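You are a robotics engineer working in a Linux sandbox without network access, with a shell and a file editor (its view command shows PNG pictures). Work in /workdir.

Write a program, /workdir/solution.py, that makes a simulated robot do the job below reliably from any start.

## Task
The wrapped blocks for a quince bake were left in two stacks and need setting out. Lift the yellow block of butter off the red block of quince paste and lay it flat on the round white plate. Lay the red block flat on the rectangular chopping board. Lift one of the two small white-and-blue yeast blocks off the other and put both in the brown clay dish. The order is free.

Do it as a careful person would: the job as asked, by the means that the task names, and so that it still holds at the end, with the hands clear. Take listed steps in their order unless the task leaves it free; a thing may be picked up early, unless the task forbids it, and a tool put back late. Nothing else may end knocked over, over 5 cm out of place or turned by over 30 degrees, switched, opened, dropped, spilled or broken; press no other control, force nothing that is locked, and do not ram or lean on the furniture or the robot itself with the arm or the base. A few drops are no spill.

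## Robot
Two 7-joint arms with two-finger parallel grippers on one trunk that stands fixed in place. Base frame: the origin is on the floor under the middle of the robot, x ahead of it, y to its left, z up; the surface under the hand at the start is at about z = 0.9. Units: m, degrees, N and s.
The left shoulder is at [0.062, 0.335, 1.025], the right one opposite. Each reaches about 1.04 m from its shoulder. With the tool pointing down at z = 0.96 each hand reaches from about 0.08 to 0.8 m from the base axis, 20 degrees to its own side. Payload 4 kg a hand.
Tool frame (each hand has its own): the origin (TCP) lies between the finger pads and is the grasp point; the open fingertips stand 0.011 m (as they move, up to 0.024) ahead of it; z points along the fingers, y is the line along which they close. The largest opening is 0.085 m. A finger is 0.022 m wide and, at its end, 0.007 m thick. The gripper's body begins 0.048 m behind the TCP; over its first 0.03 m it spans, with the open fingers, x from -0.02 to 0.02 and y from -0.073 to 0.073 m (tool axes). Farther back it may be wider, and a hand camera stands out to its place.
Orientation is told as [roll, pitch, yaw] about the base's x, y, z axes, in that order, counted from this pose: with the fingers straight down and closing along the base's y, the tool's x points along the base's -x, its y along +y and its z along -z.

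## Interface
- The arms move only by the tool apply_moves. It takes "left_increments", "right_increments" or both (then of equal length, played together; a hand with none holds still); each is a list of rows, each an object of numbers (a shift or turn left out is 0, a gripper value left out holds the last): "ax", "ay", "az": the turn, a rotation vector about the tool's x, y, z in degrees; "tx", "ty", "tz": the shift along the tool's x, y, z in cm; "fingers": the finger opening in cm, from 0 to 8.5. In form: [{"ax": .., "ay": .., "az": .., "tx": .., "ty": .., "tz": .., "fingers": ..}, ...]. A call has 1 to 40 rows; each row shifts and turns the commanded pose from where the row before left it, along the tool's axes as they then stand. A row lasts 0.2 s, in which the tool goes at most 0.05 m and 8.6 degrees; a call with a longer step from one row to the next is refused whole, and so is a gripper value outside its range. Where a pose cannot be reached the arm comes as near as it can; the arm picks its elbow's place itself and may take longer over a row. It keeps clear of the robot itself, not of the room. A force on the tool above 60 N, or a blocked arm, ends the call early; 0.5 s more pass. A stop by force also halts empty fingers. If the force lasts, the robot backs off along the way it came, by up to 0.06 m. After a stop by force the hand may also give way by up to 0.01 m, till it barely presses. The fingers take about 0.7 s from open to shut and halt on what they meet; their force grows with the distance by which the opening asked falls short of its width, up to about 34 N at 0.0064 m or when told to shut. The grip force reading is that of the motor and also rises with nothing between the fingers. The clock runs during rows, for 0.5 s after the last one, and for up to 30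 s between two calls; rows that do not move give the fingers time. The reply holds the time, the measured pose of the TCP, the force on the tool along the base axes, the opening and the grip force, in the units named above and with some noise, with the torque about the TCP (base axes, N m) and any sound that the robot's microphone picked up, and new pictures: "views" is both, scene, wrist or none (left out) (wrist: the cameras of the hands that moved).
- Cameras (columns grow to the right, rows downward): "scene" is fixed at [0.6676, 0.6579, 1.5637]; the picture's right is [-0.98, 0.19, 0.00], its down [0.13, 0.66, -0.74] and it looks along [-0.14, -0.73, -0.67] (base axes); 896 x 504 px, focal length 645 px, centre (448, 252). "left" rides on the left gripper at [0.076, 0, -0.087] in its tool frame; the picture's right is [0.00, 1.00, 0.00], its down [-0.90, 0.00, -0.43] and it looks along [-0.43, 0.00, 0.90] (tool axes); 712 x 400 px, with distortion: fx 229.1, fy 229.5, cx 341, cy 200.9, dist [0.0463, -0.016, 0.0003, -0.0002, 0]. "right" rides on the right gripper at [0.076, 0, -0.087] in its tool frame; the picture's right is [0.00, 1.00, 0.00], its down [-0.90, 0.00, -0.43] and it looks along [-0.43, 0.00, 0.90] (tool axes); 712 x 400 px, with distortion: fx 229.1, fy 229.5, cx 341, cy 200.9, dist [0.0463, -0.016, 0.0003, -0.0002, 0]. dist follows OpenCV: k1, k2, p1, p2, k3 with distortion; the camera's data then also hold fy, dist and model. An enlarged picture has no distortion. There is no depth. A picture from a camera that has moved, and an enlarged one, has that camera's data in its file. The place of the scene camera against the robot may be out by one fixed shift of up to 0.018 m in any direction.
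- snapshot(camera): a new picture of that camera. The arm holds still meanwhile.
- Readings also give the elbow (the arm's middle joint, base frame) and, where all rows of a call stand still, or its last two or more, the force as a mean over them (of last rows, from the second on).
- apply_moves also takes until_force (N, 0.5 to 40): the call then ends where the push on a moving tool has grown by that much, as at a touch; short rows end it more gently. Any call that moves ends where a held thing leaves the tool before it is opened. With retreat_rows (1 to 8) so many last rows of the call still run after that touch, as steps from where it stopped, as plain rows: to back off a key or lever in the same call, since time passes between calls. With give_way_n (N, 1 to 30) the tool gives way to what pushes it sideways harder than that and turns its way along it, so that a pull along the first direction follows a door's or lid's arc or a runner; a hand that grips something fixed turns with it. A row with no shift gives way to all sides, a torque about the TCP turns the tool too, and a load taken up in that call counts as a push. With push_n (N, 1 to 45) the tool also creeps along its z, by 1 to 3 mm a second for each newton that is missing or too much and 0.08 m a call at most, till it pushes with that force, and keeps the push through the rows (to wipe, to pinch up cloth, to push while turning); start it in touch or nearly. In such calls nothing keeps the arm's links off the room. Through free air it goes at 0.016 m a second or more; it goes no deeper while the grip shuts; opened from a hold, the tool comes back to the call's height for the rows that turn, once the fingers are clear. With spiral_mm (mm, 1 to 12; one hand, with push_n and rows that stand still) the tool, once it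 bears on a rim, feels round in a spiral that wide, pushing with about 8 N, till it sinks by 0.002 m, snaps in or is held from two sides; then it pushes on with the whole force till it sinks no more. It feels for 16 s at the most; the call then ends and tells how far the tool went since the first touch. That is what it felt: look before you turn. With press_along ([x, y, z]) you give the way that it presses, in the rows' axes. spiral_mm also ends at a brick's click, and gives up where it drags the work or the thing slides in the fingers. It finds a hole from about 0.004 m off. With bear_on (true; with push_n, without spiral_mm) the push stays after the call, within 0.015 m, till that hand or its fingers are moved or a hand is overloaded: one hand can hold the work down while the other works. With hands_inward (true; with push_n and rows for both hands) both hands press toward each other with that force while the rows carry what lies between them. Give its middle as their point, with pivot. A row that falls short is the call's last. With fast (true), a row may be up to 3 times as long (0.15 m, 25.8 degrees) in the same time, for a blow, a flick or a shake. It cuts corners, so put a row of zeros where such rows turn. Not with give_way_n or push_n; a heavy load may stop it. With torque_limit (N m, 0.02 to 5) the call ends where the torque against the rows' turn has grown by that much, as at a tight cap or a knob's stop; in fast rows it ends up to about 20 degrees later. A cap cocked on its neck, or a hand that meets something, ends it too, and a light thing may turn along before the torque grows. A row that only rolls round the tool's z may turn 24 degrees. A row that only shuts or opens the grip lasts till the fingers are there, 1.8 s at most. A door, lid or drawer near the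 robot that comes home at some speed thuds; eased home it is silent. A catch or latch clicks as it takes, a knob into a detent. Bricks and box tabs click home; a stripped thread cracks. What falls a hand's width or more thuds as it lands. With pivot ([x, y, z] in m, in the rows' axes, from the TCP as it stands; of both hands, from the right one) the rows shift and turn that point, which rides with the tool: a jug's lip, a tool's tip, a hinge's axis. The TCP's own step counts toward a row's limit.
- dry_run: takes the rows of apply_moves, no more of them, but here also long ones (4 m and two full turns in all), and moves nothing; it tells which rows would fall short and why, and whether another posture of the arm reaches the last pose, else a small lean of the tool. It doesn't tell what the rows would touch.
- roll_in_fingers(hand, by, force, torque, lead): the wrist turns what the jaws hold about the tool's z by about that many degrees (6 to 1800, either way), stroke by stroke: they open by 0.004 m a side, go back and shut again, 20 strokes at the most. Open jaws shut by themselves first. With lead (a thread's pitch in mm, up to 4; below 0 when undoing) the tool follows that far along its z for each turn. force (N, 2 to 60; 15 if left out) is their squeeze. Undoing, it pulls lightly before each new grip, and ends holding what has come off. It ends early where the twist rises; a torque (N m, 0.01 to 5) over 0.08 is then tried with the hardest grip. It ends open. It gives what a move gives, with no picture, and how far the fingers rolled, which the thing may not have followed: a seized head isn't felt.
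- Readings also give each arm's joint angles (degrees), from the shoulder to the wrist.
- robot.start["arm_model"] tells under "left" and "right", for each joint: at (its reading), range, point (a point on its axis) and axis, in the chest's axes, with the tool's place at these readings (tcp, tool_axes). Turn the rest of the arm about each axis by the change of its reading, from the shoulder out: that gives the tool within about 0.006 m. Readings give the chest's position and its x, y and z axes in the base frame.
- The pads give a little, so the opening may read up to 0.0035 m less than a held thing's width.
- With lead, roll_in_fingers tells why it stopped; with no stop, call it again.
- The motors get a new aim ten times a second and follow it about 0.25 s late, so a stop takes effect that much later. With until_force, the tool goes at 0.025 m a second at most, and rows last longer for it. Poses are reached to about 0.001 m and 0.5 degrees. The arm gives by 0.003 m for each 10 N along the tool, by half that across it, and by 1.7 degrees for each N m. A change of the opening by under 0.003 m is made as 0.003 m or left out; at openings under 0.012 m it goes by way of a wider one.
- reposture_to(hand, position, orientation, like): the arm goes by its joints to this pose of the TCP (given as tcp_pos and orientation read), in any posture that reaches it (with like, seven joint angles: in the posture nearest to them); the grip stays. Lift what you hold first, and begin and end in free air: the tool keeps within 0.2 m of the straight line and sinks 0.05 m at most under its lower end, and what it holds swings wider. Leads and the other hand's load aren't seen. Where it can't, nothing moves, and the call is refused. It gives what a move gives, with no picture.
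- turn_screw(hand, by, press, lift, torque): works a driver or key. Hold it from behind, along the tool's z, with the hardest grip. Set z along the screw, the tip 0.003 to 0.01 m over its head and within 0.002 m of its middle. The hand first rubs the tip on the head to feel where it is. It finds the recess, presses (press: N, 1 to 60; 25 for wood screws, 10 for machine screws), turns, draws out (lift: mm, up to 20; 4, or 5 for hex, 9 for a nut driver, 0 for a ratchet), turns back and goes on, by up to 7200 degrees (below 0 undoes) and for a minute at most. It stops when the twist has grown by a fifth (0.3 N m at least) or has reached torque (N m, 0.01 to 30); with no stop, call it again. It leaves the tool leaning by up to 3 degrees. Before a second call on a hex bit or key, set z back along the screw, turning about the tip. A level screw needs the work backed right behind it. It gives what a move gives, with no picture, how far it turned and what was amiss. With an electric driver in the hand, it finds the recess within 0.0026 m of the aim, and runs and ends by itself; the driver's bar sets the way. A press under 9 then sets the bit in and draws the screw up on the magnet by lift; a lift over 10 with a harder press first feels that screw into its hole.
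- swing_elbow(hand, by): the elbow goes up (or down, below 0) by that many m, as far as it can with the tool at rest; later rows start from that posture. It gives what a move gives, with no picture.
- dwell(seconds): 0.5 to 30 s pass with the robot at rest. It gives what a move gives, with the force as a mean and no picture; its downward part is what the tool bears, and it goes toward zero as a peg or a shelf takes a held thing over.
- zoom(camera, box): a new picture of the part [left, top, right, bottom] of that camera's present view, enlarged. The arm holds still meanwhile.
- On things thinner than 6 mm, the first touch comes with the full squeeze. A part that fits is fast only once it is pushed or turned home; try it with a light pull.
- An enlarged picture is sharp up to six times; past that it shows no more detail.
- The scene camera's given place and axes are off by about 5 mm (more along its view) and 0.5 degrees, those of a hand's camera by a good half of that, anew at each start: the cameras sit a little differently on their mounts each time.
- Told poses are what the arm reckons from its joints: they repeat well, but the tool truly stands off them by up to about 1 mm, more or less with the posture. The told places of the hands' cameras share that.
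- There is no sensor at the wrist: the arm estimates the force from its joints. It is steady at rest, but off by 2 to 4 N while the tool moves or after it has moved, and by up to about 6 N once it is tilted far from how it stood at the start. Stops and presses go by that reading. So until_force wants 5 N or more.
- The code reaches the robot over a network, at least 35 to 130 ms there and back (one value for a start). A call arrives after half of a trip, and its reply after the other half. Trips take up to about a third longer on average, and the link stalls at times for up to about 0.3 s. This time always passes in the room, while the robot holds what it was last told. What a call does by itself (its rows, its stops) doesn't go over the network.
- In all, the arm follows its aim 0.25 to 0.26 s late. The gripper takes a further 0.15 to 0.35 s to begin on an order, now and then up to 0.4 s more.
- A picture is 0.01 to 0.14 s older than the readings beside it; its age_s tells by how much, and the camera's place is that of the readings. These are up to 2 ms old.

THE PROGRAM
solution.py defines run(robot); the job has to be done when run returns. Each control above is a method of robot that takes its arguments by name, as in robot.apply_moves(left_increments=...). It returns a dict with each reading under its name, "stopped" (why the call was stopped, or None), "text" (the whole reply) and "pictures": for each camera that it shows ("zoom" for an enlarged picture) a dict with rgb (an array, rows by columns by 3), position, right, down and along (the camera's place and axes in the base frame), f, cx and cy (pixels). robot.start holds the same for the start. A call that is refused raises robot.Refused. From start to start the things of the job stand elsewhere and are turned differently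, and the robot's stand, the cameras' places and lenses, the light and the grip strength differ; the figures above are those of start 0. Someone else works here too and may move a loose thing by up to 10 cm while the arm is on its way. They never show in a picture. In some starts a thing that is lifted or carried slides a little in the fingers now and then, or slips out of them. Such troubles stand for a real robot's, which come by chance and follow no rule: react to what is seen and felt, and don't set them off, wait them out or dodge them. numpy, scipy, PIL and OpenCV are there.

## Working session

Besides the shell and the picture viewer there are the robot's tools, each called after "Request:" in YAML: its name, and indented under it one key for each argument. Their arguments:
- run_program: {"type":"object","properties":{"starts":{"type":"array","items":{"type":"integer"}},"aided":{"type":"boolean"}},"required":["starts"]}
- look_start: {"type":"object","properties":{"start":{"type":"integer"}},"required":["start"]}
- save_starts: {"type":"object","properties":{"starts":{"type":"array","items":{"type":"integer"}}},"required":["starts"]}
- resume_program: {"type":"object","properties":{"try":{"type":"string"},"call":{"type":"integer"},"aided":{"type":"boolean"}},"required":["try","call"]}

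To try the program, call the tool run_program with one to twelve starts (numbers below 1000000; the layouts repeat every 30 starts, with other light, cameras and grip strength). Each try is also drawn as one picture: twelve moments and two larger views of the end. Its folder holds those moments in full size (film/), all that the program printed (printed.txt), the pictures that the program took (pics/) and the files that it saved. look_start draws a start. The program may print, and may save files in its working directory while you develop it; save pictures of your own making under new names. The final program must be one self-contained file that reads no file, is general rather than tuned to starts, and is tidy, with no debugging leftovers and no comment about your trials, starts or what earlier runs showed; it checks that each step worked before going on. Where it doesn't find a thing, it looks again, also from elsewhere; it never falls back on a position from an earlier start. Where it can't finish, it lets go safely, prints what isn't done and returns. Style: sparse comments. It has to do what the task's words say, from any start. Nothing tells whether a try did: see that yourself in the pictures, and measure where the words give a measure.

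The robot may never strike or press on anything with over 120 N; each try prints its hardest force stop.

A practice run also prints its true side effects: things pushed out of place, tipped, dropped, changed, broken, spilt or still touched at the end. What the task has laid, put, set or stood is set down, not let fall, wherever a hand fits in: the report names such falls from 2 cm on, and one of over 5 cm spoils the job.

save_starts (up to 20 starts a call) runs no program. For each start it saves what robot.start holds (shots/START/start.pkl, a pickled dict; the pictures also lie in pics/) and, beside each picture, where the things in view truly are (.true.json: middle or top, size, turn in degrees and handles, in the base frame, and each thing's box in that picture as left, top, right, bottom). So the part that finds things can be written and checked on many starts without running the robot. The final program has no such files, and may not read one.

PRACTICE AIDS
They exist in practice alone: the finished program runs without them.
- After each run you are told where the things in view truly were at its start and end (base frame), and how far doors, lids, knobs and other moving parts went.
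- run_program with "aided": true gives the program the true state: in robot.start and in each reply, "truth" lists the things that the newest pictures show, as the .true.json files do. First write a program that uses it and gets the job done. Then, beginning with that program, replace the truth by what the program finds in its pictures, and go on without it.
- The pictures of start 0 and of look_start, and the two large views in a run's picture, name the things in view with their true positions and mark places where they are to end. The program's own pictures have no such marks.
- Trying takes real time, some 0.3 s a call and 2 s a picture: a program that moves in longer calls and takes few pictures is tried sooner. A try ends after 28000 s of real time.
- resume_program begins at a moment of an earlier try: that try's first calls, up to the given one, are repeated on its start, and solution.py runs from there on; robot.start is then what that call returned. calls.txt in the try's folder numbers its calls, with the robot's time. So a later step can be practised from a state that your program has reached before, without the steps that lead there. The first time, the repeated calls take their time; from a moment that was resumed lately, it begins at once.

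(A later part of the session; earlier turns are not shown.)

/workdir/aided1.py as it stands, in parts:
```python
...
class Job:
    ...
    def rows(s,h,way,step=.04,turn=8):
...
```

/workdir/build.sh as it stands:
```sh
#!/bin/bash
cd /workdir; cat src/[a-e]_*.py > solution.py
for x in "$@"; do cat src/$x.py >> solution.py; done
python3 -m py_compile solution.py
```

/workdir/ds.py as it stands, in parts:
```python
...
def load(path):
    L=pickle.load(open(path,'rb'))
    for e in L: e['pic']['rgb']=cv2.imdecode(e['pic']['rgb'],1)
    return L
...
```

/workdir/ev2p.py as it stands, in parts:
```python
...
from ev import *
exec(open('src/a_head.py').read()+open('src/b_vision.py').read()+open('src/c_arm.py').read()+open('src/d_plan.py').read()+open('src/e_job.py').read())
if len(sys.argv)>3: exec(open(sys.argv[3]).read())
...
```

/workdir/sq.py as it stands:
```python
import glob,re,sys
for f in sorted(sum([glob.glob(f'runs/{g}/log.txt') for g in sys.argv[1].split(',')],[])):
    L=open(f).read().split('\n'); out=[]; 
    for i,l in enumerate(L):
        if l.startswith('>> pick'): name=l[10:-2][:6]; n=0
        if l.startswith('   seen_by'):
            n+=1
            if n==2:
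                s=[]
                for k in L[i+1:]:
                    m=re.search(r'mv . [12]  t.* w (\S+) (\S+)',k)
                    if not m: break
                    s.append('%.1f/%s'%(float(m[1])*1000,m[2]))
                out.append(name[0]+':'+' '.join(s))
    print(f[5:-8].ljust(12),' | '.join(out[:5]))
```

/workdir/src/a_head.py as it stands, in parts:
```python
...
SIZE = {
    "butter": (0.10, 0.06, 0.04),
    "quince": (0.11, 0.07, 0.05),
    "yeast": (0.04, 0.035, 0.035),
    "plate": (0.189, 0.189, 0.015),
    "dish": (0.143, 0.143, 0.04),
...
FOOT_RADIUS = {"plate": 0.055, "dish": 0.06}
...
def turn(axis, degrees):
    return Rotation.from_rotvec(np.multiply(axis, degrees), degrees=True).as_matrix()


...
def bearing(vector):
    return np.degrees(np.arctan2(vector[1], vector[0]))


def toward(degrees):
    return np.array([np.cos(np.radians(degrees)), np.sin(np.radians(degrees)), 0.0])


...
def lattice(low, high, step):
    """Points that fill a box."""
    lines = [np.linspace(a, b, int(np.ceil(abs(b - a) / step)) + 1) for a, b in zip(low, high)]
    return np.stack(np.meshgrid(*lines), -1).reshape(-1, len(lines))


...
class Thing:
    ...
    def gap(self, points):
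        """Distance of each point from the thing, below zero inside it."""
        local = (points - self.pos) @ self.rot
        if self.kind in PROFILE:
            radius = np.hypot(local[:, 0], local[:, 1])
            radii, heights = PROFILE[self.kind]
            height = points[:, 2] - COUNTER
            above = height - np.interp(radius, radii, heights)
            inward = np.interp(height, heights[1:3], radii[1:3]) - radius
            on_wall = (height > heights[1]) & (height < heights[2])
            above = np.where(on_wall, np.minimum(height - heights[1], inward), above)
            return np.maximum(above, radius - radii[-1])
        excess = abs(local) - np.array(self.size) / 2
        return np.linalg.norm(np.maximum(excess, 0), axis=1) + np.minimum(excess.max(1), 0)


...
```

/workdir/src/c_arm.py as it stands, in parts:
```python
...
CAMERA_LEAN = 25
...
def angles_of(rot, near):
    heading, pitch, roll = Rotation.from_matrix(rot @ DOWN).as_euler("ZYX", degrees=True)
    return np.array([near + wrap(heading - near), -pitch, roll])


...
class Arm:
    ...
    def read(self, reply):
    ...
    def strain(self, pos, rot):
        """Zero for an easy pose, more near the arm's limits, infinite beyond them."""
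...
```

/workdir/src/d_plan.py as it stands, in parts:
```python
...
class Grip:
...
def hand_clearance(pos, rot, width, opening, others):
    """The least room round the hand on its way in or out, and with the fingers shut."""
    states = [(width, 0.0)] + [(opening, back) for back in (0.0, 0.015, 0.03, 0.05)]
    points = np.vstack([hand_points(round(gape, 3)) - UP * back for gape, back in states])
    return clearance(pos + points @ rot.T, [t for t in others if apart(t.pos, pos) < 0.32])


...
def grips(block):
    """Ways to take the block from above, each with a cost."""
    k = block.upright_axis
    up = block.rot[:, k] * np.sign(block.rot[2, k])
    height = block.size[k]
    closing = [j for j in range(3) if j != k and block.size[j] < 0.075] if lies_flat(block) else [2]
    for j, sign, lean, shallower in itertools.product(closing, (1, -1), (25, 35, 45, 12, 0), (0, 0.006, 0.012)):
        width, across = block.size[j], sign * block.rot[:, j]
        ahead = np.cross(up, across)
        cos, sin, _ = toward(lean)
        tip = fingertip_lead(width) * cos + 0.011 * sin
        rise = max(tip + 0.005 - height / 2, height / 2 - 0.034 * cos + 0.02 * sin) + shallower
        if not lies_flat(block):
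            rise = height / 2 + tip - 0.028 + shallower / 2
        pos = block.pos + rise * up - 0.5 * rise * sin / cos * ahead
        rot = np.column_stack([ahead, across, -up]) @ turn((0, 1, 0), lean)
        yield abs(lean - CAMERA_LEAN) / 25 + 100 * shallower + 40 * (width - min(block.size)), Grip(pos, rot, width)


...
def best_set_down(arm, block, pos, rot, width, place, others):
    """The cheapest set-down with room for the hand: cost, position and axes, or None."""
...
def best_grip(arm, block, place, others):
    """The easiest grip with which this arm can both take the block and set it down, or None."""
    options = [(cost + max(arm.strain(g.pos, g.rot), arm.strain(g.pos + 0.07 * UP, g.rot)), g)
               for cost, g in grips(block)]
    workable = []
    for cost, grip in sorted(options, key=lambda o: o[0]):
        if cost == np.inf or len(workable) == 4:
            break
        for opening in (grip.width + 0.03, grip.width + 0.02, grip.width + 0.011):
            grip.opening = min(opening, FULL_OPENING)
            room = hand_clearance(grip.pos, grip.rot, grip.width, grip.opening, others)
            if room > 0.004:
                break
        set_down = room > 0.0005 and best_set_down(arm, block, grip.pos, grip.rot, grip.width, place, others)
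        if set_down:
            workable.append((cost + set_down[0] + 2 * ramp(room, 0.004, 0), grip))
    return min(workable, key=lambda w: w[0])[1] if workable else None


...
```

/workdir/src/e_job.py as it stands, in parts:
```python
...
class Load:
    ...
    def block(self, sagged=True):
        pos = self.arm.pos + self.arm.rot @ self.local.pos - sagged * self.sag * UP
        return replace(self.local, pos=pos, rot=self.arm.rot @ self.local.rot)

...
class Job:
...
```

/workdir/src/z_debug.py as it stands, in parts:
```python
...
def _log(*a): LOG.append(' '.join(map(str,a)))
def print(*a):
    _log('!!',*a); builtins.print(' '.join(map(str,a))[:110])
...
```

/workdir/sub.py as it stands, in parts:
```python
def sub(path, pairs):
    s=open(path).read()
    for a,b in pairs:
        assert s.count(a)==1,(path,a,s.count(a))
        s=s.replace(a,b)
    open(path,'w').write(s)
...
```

```bash
cd /workdir && grep -v "cpu\|cand\|   pic" runs/014_start71/log.txt | cut -c1-170 | awk '/set_out \[.first yeast/{p=1} p' | grep -v "   mv " | head -60
```

```text
>> set_out ['first yeast']
   locate  yeast [ 0.4488 -0.1012  0.9525] up2 tilt0 yaw90 m0.94 | err [-1.2  1.8  0.5] true yaw-90 tilt0 
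>> pick ['first yeast']
   seen_by  yeast [ 0.4498 -0.101   0.9525] up2 tilt0 yaw90 m1.00 | err [-0.2  2.   0.5] true yaw-90 tilt0 ['trim', -3.0, 0.3]
   seen_by  yeast [ 0.4505 -0.1012  0.9525] up2 tilt0 yaw90 m0.87 | err [0.5 1.8 0.5] true yaw-90 tilt0 ['trim', -3.0, -0.9]
>> put ['first yeast']
   in-hand best 0.94 at [-1.  1.] unslid 0.94
   refit True dish [ 0.4672 -0.284   0.92  ] up2 tilt0 yaw-1 m1.27 | err [-0.8  2.  -1. ] true yaw169 tilt0 
   check_load  yeast [ 0.4881 -0.2879  0.9935] up2 tilt0 yaw81 m0.87 | err [0.1 0.1 0.5] true yaw-100 tilt0 
   in-hand best 0.94 at [-1.  2.] unslid 0.94
   refit True dish [ 0.4677 -0.284   0.92  ] up2 tilt0 yaw-0 m1.32 | err [-0.3  2.  -1. ] true yaw169 tilt0 
   check_load  yeast [ 0.4901 -0.288   0.9238] up2 tilt0 yaw80 m0.87 | err [ 0.1 -0.  -0.2] true yaw-100 tilt0 
   refit True dish [ 0.4669 -0.2836  0.92  ] up2 tilt0 yaw-1 m1.29 | err [-1.1  2.4 -1. ] true yaw169 tilt0 
   locate  yeast [ 0.489  -0.2859  0.9235] up2 tilt0 yaw80 m0.91 | err [-1.   2.1  0.5] true yaw-100 tilt0 
>> set_out ['second yeast']
   locate  yeast [ 0.4488 -0.1011  0.9175] up2 tilt0 yaw90 m0.97 | err [-1.2  1.9  0.5] true yaw-90 tilt0 
>> pick ['second yeast']
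   seen_by  yeast [ 0.4498 -0.1011  0.9175] up2 tilt0 yaw90 m0.99 | err [-0.2  1.9  0.5] true yaw-90 tilt0 ['trim', -3.0, -0.5]
   seen_by  yeast [ 0.4506 -0.1009  0.9175] up2 tilt0 yaw90 m0.99 | err [0.6 2.1 0.5] true yaw-90 tilt0 ['trim', -3.0, -0.5]
>> put ['second yeast']
!! second yeast: stopped in row 9 (right hand): the held thing left the tool; the commanded pose is now the measured one
   refit True dish [ 0.4668 -0.2841  0.92  ] up2 tilt0 yaw2 m0.95 | err [-1.2  2.9 -1. ] true yaw169 tilt0 
   locate  yeast [ 0.421  -0.1939  0.9175] up2 tilt0 yaw71 m0.97 | err [-1.   2.1  0.5] true yaw-109 tilt90 
>> pick ['second yeast']
!! second yeast: there is no room to grip it
   refit True dish [ 0.4669 -0.2839  0.92  ] up2 tilt0 yaw1 m0.94 | err [-1.1  3.1 -1. ] true yaw169 tilt0 
   locate  yeast [ 0.4209 -0.1938  0.9175] up2 tilt0 yaw71 m0.98 | err [-1.1  2.2  0.5] true yaw-109 tilt90 
>> pick ['second yeast']
!! second yeast: there is no room to grip it
   refit True dish [ 0.4668 -0.284   0.92  ] up2 tilt0 yaw3 m0.95 | err [-1.2  3.  -1. ] true yaw169 tilt0 
   locate  yeast [ 0.4209 -0.1939  0.9175] up2 tilt0 yaw71 m0.98 | err [-1.1  2.1  0.5] true yaw-109 tilt90 
>> pick ['second yeast']
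!! second yeast: there is no room to grip it
   refit True dish [ 0.4668 -0.2841  0.92  ] up2 tilt0 yaw2 m0.95 | err [-1.2  2.9 -1. ] true yaw169 tilt0 
   locate  yeast [ 0.421  -0.194   0.9175] up2 tilt0 yaw71 m0.98 | err [-1.   2.   0.5] true yaw-109 tilt90 
>> pick ['second yeast']
!! second yeast: there is no room to grip it
   refit True dish [ 0.4667 -0.2839  0.92  ] up2 tilt0 yaw6 m0.95 | err [-1.3  3.1 -1. ] true yaw169 tilt0 
   locate  yeast [ 0.4207 -0.1938  0.9175] up2 tilt0 yaw71 m0.98 | err [-1.3  2.2  0.5] true yaw-109 tilt90 
>> pick ['second yeast']
!! second yeast: there is no room to grip it
   refit True dish [ 0.4668 -0.284   0.92  ] up2 tilt0 yaw5 m0.94 | err [-1.2  3.  -1. ] true yaw169 tilt0 
   locate  yeast [ 0.4209 -0.1939  0.9175] up2 tilt0 yaw71 m0.97 | err [-1.1  2.1  0.5] true yaw-109 tilt90 
>> pick ['second yeast']
!! second yeast: there is no room to grip it
   refit True dish [ 0.467  -0.2838  0.92  ] up2 tilt0 yaw10 m0.96 | err [-1.   3.2 -1. ] true yaw169 tilt0 
   locate  yeast [ 0.4211 -0.1938  0.9175] up2 tilt0 yaw71 m0.97 | err [-0.9  2.2  0.5] true yaw-109 tilt90 
  survey plate plate [0.4717 0.3937 0.9075] up2 tilt0 yaw-5 m0.98 | err [ 1.7  1.7 -2.5] true yaw-143 tilt0
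  survey board board [0.6822 0.0574 0.9085] up2 tilt0 yaw90 m1.00 | err [ 2.2  0.4 -0.5] true yaw-90 tilt0
  survey dish dish [ 0.467  -0.2838  0.92  ] up2 tilt0 yaw10 m0.96 | err [-1.   3.2 -1. ] true yaw169 tilt0
  survey butter butter [0.4708 0.3949 0.929 ] up2 tilt0 yaw30 m0.98 | err [1.8 1.9 0. ] true yaw30 tilt0
  survey quince quince [0.6821 0.0587 0.942 ] up2 tilt0 yaw-0 m0.94 | err [ 3.1  0.7 -1. ] true yaw0 tilt0
  survey first yeast yeast [ 0.489  -0.2859  0.9235] up2 tilt0 yaw80 m0.91 | err [-1.   2.1  0.5] true yaw-100 tilt0
  survey second yeast yeast [ 0.4211 -0.1938  0.9175] up2 tilt0 yaw71 m0.97 | err [-0.9  2.2  0.5] true yaw-109 tilt90
>> set_out ['second yeast']
   refit True dish [ 0.4669 -0.2839  0.92  ] up2 tilt0 yaw11 m0.94 | err [-1.1  3.1 -1. ] true yaw169 tilt0 
   locate  yeast [ 0.421  -0.1938  0.9175] up2 tilt0 yaw71 m0.97 | err [-1.   2.2  0.5] true yaw-109 tilt90 
>> pick ['second yeast']
!! second yeast: there is no room to grip it
   refit True dish [ 0.4669 -0.2839  0.92  ] up2 tilt0 yaw12 m0.95 | err [-1.1  3.1 -1. ] true yaw169 tilt0 
```

View /workdir/runs/014_start71/film.png

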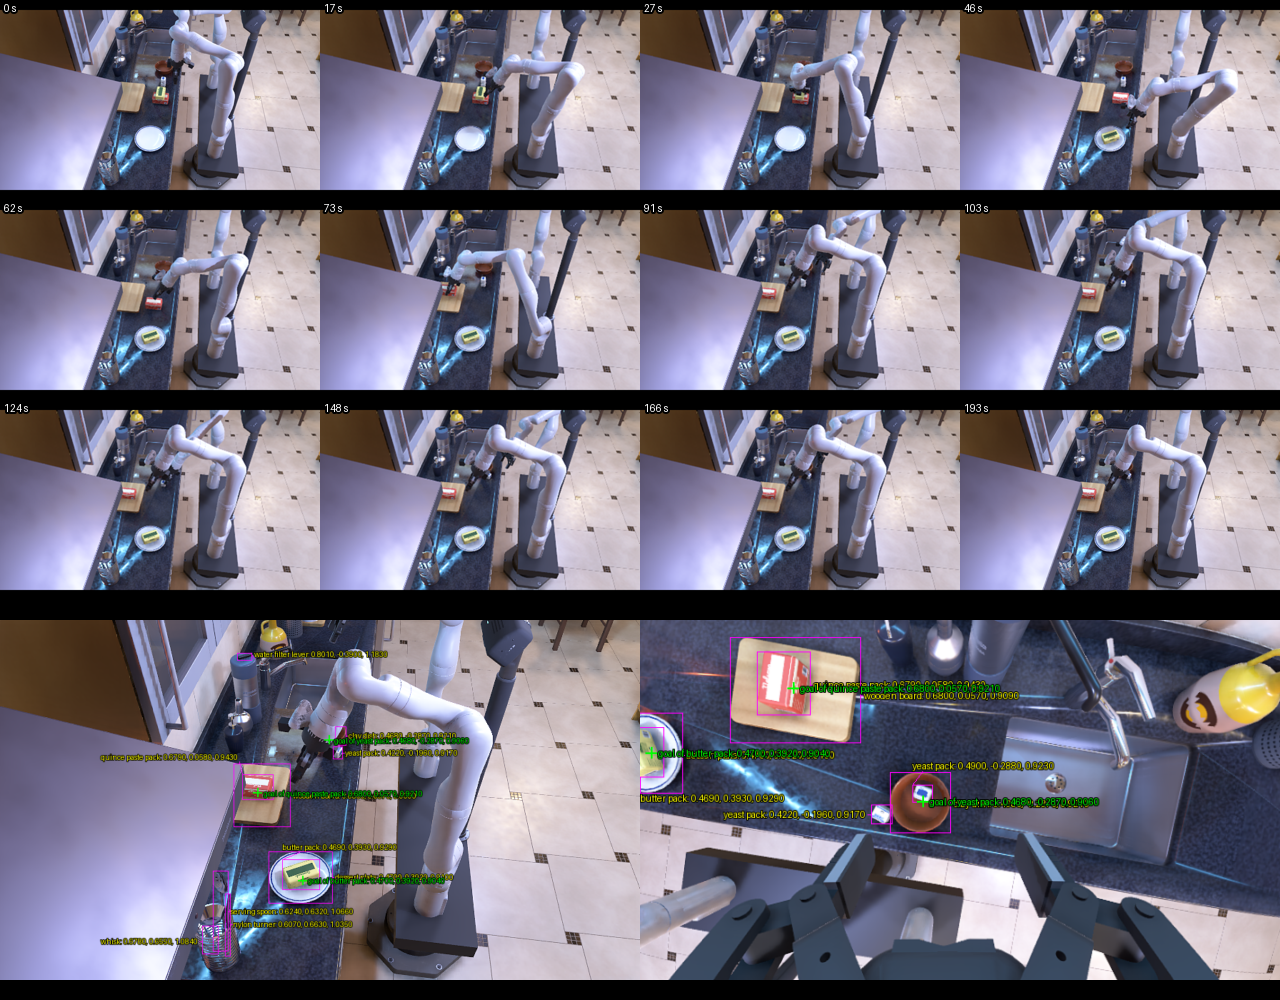

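```bash
cd /workdir && cat sub.py && cat > gp.py <<'EOF'
import sys, pickle, glob, types, time
import numpy as np
src=''.join(open(f).read() for f in sorted(glob.glob('src/[a-e]_*.py')))
S=types.ModuleType('S'); sys.modules['S']=S; exec(src,S.__dict__)
class R: pass
r=R(); r.start=pickle.load(open(sorted(glob.glob('shots/*/start.pkl'))[0],'rb')); r.Refused=Exception
arms=[S.Arm(r,'left'),S.Arm(r,'right')]
def T(kind,x,y,z=None,yaw=0,rot=None):
    size=S.SIZE[kind]; R_=S.turn(S.UP,yaw)@(np.eye(3) if rot is None else rot)
    h=(abs(R_)@size)[2]
    return S.Thing(kind,np.array([x,y,(0.9 if z is None else z)+h/2]),R_,size)
if __name__=='__main__':
    dish=T('dish',.4668,-.284); y1=T('yeast',.489,-.2859,.906,80); y2=T('yeast',.421,-.194,None,71)
    oth=[dish,y1]
    for a in arms[1:]:
        for c,g in S.grips(y2):
            st=max(a.strain(g.pos,g.rot),a.strain(g.pos+.07*S.UP,g.rot))
            if st<np.inf:
                room=S.hand_clearance(g.pos,g.rot,g.width,g.width+.011,oth)
                print(round(c,2),round(st,2),S.angles_of(g.rot,0).round(),g.width,round(room*1000,1),bool(S.best_set_down(a,y2,g.pos,g.rot,g.width,dish,oth)))
EOF
python3 gp.py
```

```text
def sub(path, pairs):
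    s=open(path).read()
    for a,b in pairs:
        assert s.count(a)==1,(path,a,s.count(a))
        s=s.replace(a,b)
    open(path,'w').write(s)
def cut(path, start, end, new):
    s=open(path).read(); a=s.index(start); b=s.index(end,a) if end else len(s)
    open(path,'w').write(s[:a]+new+s[b:])
1.2 1.0 [161.  -0.   0.] 0.04 -5.2 True
1.8 1.0 [161.  -0.   0.] 0.04 -3.4 True
2.4 1.0 [161.  -0.   0.] 0.04 -2.8 True
0.2 0.31 [-19.  25.   0.] 0.04 -4.3 True
0.8 0.31 [-19.  25.   0.] 0.04 -3.1 True
1.4 0.32 [-19.  25.   0.] 0.04 -1.9 True
0.6 0.38 [-19.  35.   0.] 0.04 -4.9 False
1.2 0.39 [-19.  35.   0.] 0.04 -3.2 True
1.8 0.39 [-19.  35.   0.] 0.04 -1.4 True
2.2 0.47 [-19.  45.  -0.] 0.04 0.0 True
0.72 0.23 [-19.  12.   0.] 0.04 -4.1 True
1.32 0.23 [-19.  12.   0.] 0.04 -3.5 True
1.92 0.23 [-19.  12.   0.] 0.04 -1.6 True
1.2 0.17 [-19.  -0.   0.] 0.04 -5.2 True
1.8 0.17 [-19.  -0.   0.] 0.04 -3.4 True
2.4 0.17 [-19.  -0.   0.] 0.04 -2.8 True
0.52 0.98 [-109.   12.    0.] 0.035 -4.0 True
1.12 0.98 [-109.   12.    0.] 0.035 -3.5 True
1.72 0.98 [-109.   12.    0.] 0.035 -1.0 True
1.0 0.92 [-109.   -0.    0.] 0.035 -5.2 True
1.6 0.92 [-109.   -0.    0.] 0.035 -3.7 True
2.2 0.92 [-109.   -0.    0.] 0.035 -2.2 True
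0.0 0.4 [71. 25.  0.] 0.035 -5.4 True
0.6 0.41 [71. 25.  0.] 0.035 -3.8 True
1.2 0.41 [71. 25.  0.] 0.035 -3.7 True
0.4 0.47 [71. 35.  0.] 0.035 -6.0 False
1.0 0.48 [71. 35.  0.] 0.035 -4.2 True
1.6 0.48 [71. 35.  0.] 0.035 -3.8 True
0.8 0.54 [71. 45. -0.] 0.035 -6.1 False
1.4 0.55 [71. 45. -0.] 0.035 -4.7 False
2.0 0.55 [71. 45. -0.] 0.035 -3.3 True
0.52 0.32 [71. 12.  0.] 0.035 -5.2 True
1.12 0.32 [71. 12.  0.] 0.035 -3.5 True
1.72 0.32 [71. 12.  0.] 0.035 -3.5 True
1.0 0.25 [71. -0.  0.] 0.035 -5.2 True
1.6 0.25 [71. -0.  0.] 0.035 -3.7 True
2.2 0.25 [71. -0.  0.] 0.035 -2.2 True
```

```bash
cd /workdir && grep -h -B1 -A3 "left the tool" runs/014*/log.txt | grep "mv .*left the tool\|!!" | cut -c1-120; echo; for f in runs/014*/log.txt; do awk '/!!.*left the tool/{p=1} p&&/locate/{print FILENAME, $0; p=0}' $f | cut -c1-150; done; python3 sq.py '014*' | cut -c1-200
```

```text
   mv l 10  t 64.2 [0.8117, 0.0888, 0.9859] [0.2, 35.4, 179.8] w 0.0633 1.2 F [2.8, 1.9, 2.2] elb [0.3529, 0.218, 1.3049
!! quince: stopped in row 10 (left hand): the held thing left the tool; the commanded pose is now the measured one
   mv r 16  t 102.9 [0.5439, -0.0438, 0.9996] [-0.3, 25.0, -111.0] w 0.0312 0.0 F [-0.9, 0.3, 2.0] elb [0.2711, -0.3541,
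!! first yeast: stopped in row 5 (right hand): the held thing left the tool; the commanded pose is now the measured one
   mv r 26  t 170.9 [0.5018, -0.0443, 0.9651] [-0.1, 25.5, -112.3] w 0.0304 0.0 F [0.4, -0.5, 1.4] elb [0.254, -0.359, 1
!! second yeast: stopped in row 10 (right hand): the held thing left the tool; the commanded pose is now the measured on
   mv r 13  t 193.1 [0.5053, -0.0448, 0.9651] [-0.2, 24.8, -113.6] w 0.0308 0.1 F [-0.8, 0.1, 2.2] elb [0.263, -0.3669, 
!! second yeast: stopped in row 4 (right hand): the held thing left the tool; the commanded pose is now the measured one
   mv l 10  t 68.0 [0.5325, 0.2296, 0.9777] [0.0, 24.9, 179.5] w 0.0648 0.1 F [-1.8, 1.2, -1.1] elb [0.1631, 0.337, 1.43
!! quince: stopped in row 6 (left hand): the held thing left the tool; the commanded pose is now the measured one
   mv l 11  t 63.4 [0.7718, 0.0793, 0.987] [0.0, 34.9, 179.9] w 0.0648 0.1 F [0.4, 0.4, 1.0] elb [0.3279, 0.219, 1.3299]
!! quince: stopped in row 11 (left hand): the held thing left the tool; the commanded pose is now the measured one
   mv r 9  t 130.9 [0.4386, -0.2646, 1.0061] [-0.2, 25.4, 171.1] w 0.036 0.0 F [0.0, 0.4, 0.3] elb [0.053, -0.339, 1.445
!! second yeast: stopped in row 9 (right hand): the held thing left the tool; the commanded pose is now the measured one

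runs/014_start60/log.txt    pic 16 ['locate'] [111, 16, 492, 230]
runs/014_start62/log.txt    pic 25 ['locate'] [186, 11, 580, 232]
runs/014_start62/log.txt    pic 46 ['locate'] [185, 11, 580, 233]
runs/014_start62/log.txt    pic 53 ['locate'] [187, 13, 579, 234]
runs/014_start63/log.txt    pic 16 ['locate'] [109, 19, 490, 232]
runs/014_start66/log.txt    pic 16 ['locate'] [189, 16, 571, 231]
runs/014_start71/log.txt    pic 39 ['locate'] [190, 13, 584, 234]
014_start60  b:58.5/9.8 | q:68.4/7.6 68.1/12.6 | q:68.4/8.0 68.1/10.4 67.5/15.8 | f:39.9/18.1 | s:39.9/18.3
014_start61  b:58.7/10.6 | q:68.4/10.7 | f:40.0/18.3 | s:40.0/18.3
014_start62  b:58.8/8.1 58.4/9.5 58.0/13.0 | q:68.8/8.7 68.4/9.8 | f:34.8/18.1 | f:35.2/20.6 | s:34.8/16.9
014_start63  b:58.7/5.9 58.7/8.1 58.3/10.5 | q:68.8/7.9 68.4/8.1 68.4/10.2 | q:68.8/5.9 68.8/7.9 68.4/9.7 68.0/11.9 | f:40.0/20.2 | s:40.0/20.2
014_start64  b:58.8/9.2 58.4/11.4 | q:68.5/9.1 68.5/11.1 | f:39.9/19.9 | s:39.9/19.8
014_start65  b:58.5/11.8 | q:68.3/11.2 | f:40.0/20.1 | s:40.0/20.1
014_start66  b:59.2/8.9 58.8/10.7 | q:68.8/8.7 68.4/10.2 | q:69.1/8.9 68.8/11.2 68.4/12.9 | f:40.0/17.6 | s:40.0/17.4
014_start67  b:58.9/6.3 58.3/7.8 58.3/10.5 | q:68.7/5.8 68.4/8.1 68.4/10.8 | f:34.8/17.2 | s:34.8/17.8
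014_start68  b:58.9/12.2 | q:68.5/12.8 | f:40.0/21.5 | s:34.7/21.4
014_start69  b:58.8/9.6 | q:68.4/9.5 68.4/12.7 | f:40.0/20.5 | s:40.0/20.2
014_start70  b:58.4/10.2 | q:68.8/10.6 | f:40.0/16.4 | s:40.0/16.4
014_start71  b:58.8/9.4 58.4/11.1 | q:68.8/8.7 68.4/11.4 | f:40.0/20.4 | s:40.0/19.8
```

```bash
cd /workdir && grep -v "cpu\|cand\|   pic\|in-hand\|refit True dish" runs/014_start62/log.txt | awk '/set_out \[.first yeast/{p=1} p' | sed 's/ elb.*\] j / j /' | cut -c1-175 | awk '/>> put|!!|locate|pick/{print; n=0; if($0~/put/) n=2; next} n>0{print; n--}' | head -70
```

```text
   locate  yeast [0.5033 0.0247 0.9525] up2 tilt0 yaw89 m0.98 | err [ 3.3 -1.3  0.5] true yaw-90 tilt0 
>> pick ['first yeast']
>> put ['first yeast']
   mv r 16  t 102.9 [0.5439, -0.0438, 0.9996] [-0.3, 25.0, -111.0] w 0.0312 0.0 F [-0.9, 0.3, 2.0] j [-5, 31, -40, 87, 4, 49, 40] stopped in row 5 (right hand): the held thing
!! first yeast: stopped in row 5 (right hand): the held thing left the tool; the commanded pose is now the measured one
   locate  yeast [0.5124 0.0181 0.9555] up2 tilt16 yaw84 m0.90 | err [1.4 0.1 3.5] true yaw-98 tilt0 
>> pick ['first yeast']
>> put ['first yeast']
   mv r 24  t 130.4 [0.6789, -0.2612, 1.0059] [0.0, 24.1, 179.9] w 0.0348 20.5 F [0.0, -0.9, 0.6] j [2, 29, -10, 81, 12, 47, -15]  
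   check_load  yeast [ 0.681  -0.2612  0.9934] up2 tilt1 yaw-4 m0.75 | err [ 3.  -1.2  4.4] true yaw180 tilt8 
   locate  yeast [ 0.6805 -0.2634  0.9235] up2 tilt0 yaw-0 m0.78 | err [ 2.5 -2.4  0.5] true yaw-180 tilt0 
   locate  yeast [0.5037 0.025  0.9175] up2 tilt0 yaw89 m0.96 | err [ 3.7 -1.   0.5] true yaw-90 tilt0 
>> pick ['second yeast']
!! second yeast: it is not where it was
   locate  yeast [0.4499 0.0476 0.9175] up2 tilt0 yaw96 m0.98 | err [ 3.9 -0.4  0.5] true yaw-84 tilt0 
>> pick ['second yeast']
>> put ['second yeast']
   mv r 26  t 170.9 [0.5018, -0.0443, 0.9651] [-0.1, 25.5, -112.3] w 0.0304 0.0 F [0.4, -0.5, 1.4] j [-6, 28, -42, 99, 4, 38, 36] stopped in row 10 (right hand): the held thin
!! second yeast: stopped in row 10 (right hand): the held thing left the tool; the commanded pose is now the measured one
   locate  yeast [ 0.4841 -0.0037  0.9175] up2 tilt0 yaw79 m0.96 | err [ 4.1 -0.7  0.5] true yaw-101 tilt0 
>> pick ['second yeast']
>> put ['second yeast']
   mv r 13  t 193.1 [0.5053, -0.0448, 0.9651] [-0.2, 24.8, -113.6] w 0.0308 0.1 F [-0.8, 0.1, 2.2] j [-8, 30, -46, 98, 10, 40, 30] stopped in row 4 (right hand): the held thin
!! second yeast: stopped in row 4 (right hand): the held thing left the tool; the commanded pose is now the measured one
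   locate  yeast [ 0.487  -0.003   0.9175] up2 tilt0 yaw77 m0.97 | err [ 3.  -1.   0.5] true yaw-103 tilt0 
>> pick ['second yeast']
>> put ['second yeast']
   mv r 13  t 217.0 [0.6304, -0.2618, 1.0063] [0.1, 25.3, 180.0] w 0.0348 20.1 F [-1.3, -0.2, 2.0] j [-8, 24, -24, 92, 22, 43, -26]  
   refit True yeast [ 0.68   -0.2644  0.9235] up2 tilt0 yaw-1 m0.70 | err [ 2.  -3.4  0.5] true yaw-180 tilt0 
   locate  yeast [ 0.636  -0.2633  0.9235] up2 tilt0 yaw-0 m0.88 | err [ 3.  -2.3  0.5] true yaw180 tilt0 
!! All four blocks are set out.
```

View /workdir/runs/014_start62/film.png

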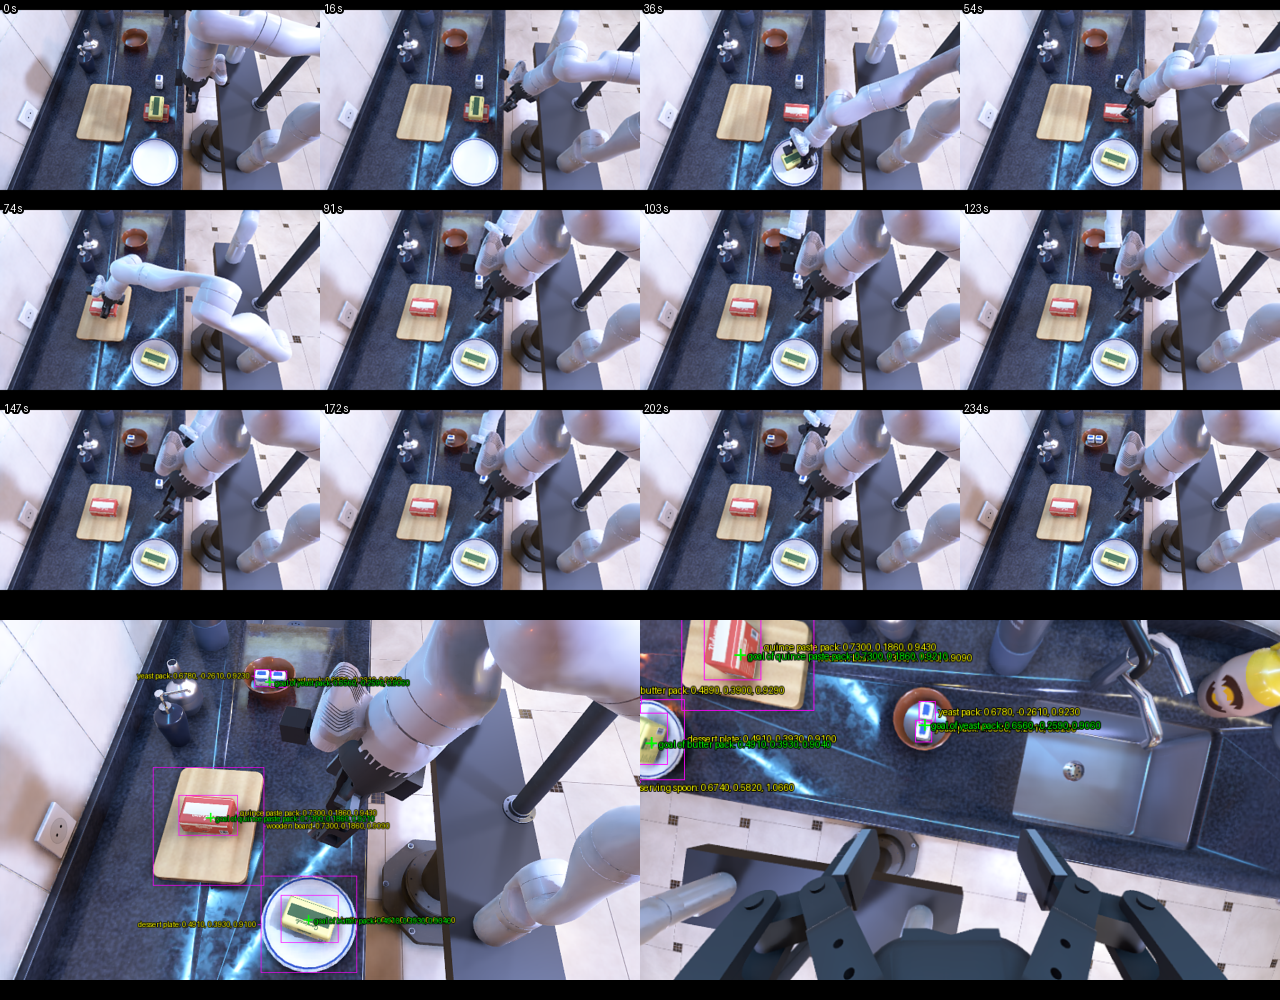

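```bash
cd /workdir && cat > cov.py <<'EOF'
from gp import *
rng=np.random.default_rng(0)
def surf(b):
    h=np.array(b.size)/2; P=S.lattice(-h,h,0.004)
    q=np.maximum(abs(P)-(h-S.EDGE_RADIUS),0); return b.pos+P[np.linalg.norm(q,axis=1)<=S.EDGE_RADIUS+1e-6]@b.rot.T
def beside(kind,host,gap,others,inside=False):
    a=rng.uniform(0,360); yaw=rng.uniform(0,180)
    rot=S.turn((0,1,0),90) if kind=='yeast' and rng.random()<.25 else None
    for d in np.arange(0.25,0,-0.001):
        b=T(kind,*(host.pos+d*S.toward(a))[:2],None,yaw,rot)
        if host.gap(surf(b)).min()<gap+(-.002 if host.kind=='dish' else 0): break
    return b if all(o.gap(surf(b)).min()>0 for o in others if o is not host) and b.pos[0]>.39 else None
def can(b,place,oth):
    return any(S.best_grip(a,b,place,oth) for a in arms)
N=int(sys.argv[1])
for label in sys.argv[2:] or ['yeast-dish','yeast-yeast','yeast-board','butter-plate','butter-quince','quince-board','quince-plate']:
    kind,hk=label.split('-'); ok=0;n=0; t0=time.process_time(); bad=[]
    while n<N:
        x0=rng.uniform(.42,.58); y0=rng.uniform(-.01,.25)
        dish=T('dish',rng.uniform(.46,.75),min(y0-.27,rng.uniform(-.35,-.1))); plate=T('plate',rng.uniform(.45,.66),y0+rng.uniform(.24,.35)); board=T('board',x0+.23,y0,None,90)
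        oth=[dish,plate,board]
        if hk=='quince': oth.append(T('quince',x0,y0))
        if hk=='yeast': oth.append(T('yeast',x0,y0-.16,None,90))
        host=[o for o in oth if o.kind==hk][0]
        if kind=='yeast' and hk!='yeast' and rng.random()<.5: oth.append(T('yeast',dish.pos[0]+.023,dish.pos[1],.906,90))
        b=beside(kind,host,rng.choice([0.0005,0.003,0.008,0.015]),oth)
        if b is None: continue
        n+=1; r_=can(b,{'yeast':dish,'butter':plate,'quince':board}[kind],oth); ok+=r_
        if not r_: bad.append((b.pos[:2].round(2).tolist(),round(S.bearing(host.pos-b.pos)),round(S.bearing(b.rot[:,1]))%90,round(host.gap(surf(b)).min()*1000)))
    print(label,ok,'/',n,'cpu/each %.2f'%((time.process_time()-t0)/n),bad[:5])
EOF
python3 cov.py 60
```

```text
yeast-dish 42 / 60 cpu/each 0.09 [([0.6, -0.28], 103, 43, 1), ([0.77, -0.11], -175, 65, 6), ([0.78, -0.34], 109, 76, 13), ([0.84, -0.33], -174, 46, 13), ([0.47, -0.19], -76, 74, -2)]
yeast-yeast 52 / 60 cpu/each 0.13 [([0.5, -0.06], 95, 47, 3), ([0.46, -0.0], 11, 58, 3), ([0.54, -0.04], -162, 48, 0), ([0.46, -0.03], 22, 53, 0), ([0.51, -0.06], 7, 44, 7)]
yeast-board 52 / 60 cpu/each 0.10 [([0.61, 0.19], -64, 62, 0), ([0.86, 0.05], 113, 61, 3), ([0.92, -0.01], 154, 63, 0), ([0.92, 0.05], 169, 12, 0), ([0.93, 0.01], -172, 40, 15)]
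butter-plate 59 / 60 cpu/each 0.05 [([0.43, 0.56], -66, 14, 0)]
butter-quince 42 / 60 cpu/each 0.15 [([0.43, 0.11], -75, 17, 8), ([0.57, -0.05], 114, 10, 3), ([0.43, -0.06], 94, 12, 0), ([0.43, 0.08], -68, 7, 3), ([0.5, 0.24], -57, 78, 0)]
quince-board 41 / 60 cpu/each 0.07 [([0.93, 0.14], 169, 80, 14), ([0.88, 0.25], -139, 77, 0), ([0.97, 0.23], -176, 17, 3), ([0.92, -0.0], 146, 79, 2), ([0.96, -0.12], 138, 28, 2)]
quince-plate 59 / 60 cpu/each 0.08 [([0.73, 0.58], -152, 27, 0)]
```

```bash
cd /workdir && cp -r src src_014 && python3 - <<'EOF'
from sub import *
sub('src/d_plan.py',[
("""    for j, sign, lean, shallower in itertools.product(closing, (1, -1), (25, 35, 45, 12, 0), (0, 0.006, 0.012)):
""","""    for j, sign, lean, shallower, off_middle in itertools.product(
            closing, (1, -1), (25, 35, 45, 12, 0), (0, 0.006, 0.012), (0, -0.007, 0.007, -0.013, 0.013)):
"""),
("""        pos = block.pos + rise * up - 0.5 * rise * sin / cos * ahead
""","""        pos = block.pos + rise * up + (off_middle - 0.5 * rise * sin / cos) * ahead
"""),
("""        yield abs(lean - CAMERA_LEAN) / 25 + 100 * shallower + 40 * (width - min(block.size)), Grip(pos, rot, width)
""","""        cost = abs(lean - CAMERA_LEAN) / 25 + 100 * shallower + 200 * abs(off_middle) + 40 * (width - min(block.size))
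        yield cost, Grip(pos, rot, width)
"""),
("(grip.width + 0.03, grip.width + 0.02, grip.width + 0.011)","(grip.width + 0.03, grip.width + 0.02, grip.width + 0.009)"),
])
sub('src/a_head.py',[
("""            return np.maximum(above, radius - radii[-1])
""","""            outer = np.interp(height, (0, heights[-1]), (FOOT_RADIUS[self.kind] + 0.004, radii[-1]))
            return np.maximum(above, radius - (outer if self.kind == "dish" else radii[-1]))
""")])
EOF
sed -i 's/b.pos\[0\]>.39/.39<b.pos[0]<.8/; s/(-.002 if host.kind==.dish. else 0)/0/' cov.py; python3 cov.py 60
```

```text
yeast-dish 59 / 60 cpu/each 0.15 [([0.78, -0.34], 109, 76, 15)]
yeast-yeast 60 / 60 cpu/each 0.16 []
yeast-board 60 / 60 cpu/each 0.30 []
butter-plate 57 / 60 cpu/each 0.07 [([0.47, 0.35], 70, 65, 8), ([0.75, 0.55], -135, 8, 0), ([0.53, 0.29], 90, 74, 0)]
butter-quince 48 / 60 cpu/each 0.19 [([0.49, 0.22], -112, 76, 0), ([0.42, 0.26], -48, 26, 2), ([0.4, 0.31], -59, 19, 3), ([0.43, 0.08], 12, 17, 0), ([0.47, 0.26], -104, 70, 0)]
quince-board 60 / 60 cpu/each 0.12 []
quince-plate 58 / 60 cpu/each 0.10 [([0.79, 0.55], -161, 21, 15), ([0.74, 0.53], -140, 9, 3)]
```

```bash
cd /workdir && cat > src/z_slip.py <<'EOF'


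# ================= development only: let blocks fall at random to exercise the recovery
import random, collections
_rng=random.Random(); _drops=collections.Counter(); _arm_play=Arm.play; _state={'load':None,'armed':False}
_co=Job.carry_over
def _carry_over(self,pos,rot):
    load=self.load
    _state['armed']= _state['load'] is not load and _drops[load.name]<2 and _rng.random()<0.7
    _state['load']=load
    try: _co(self,pos,rot)
    finally: _state['armed']=False
Job.carry_over=_carry_over
def _play(self,rows,**o):
    if not _state['armed']: return _arm_play(self,rows,**o)
    _state['armed']=False; load=_state['load']; _drops[load.name]+=1
    k=_rng.randrange(0,min(len(rows),36)); rows=[dict(r) for r in rows[:k+3]]
    rows[k]['fingers']=100*min(load.width+0.005,0.085)
    stopped=_arm_play(self,rows,**o)
    _log('   TEST DROP',load.name,'row',k)
    _arm_play(self,[{'fingers':100*(load.width-0.005)}])
    return stopped or 'test: the held thing left the tool'
Arm.play=_play
EOF
./build.sh z_debug z_slip && echo ok
```

```text
ok
```

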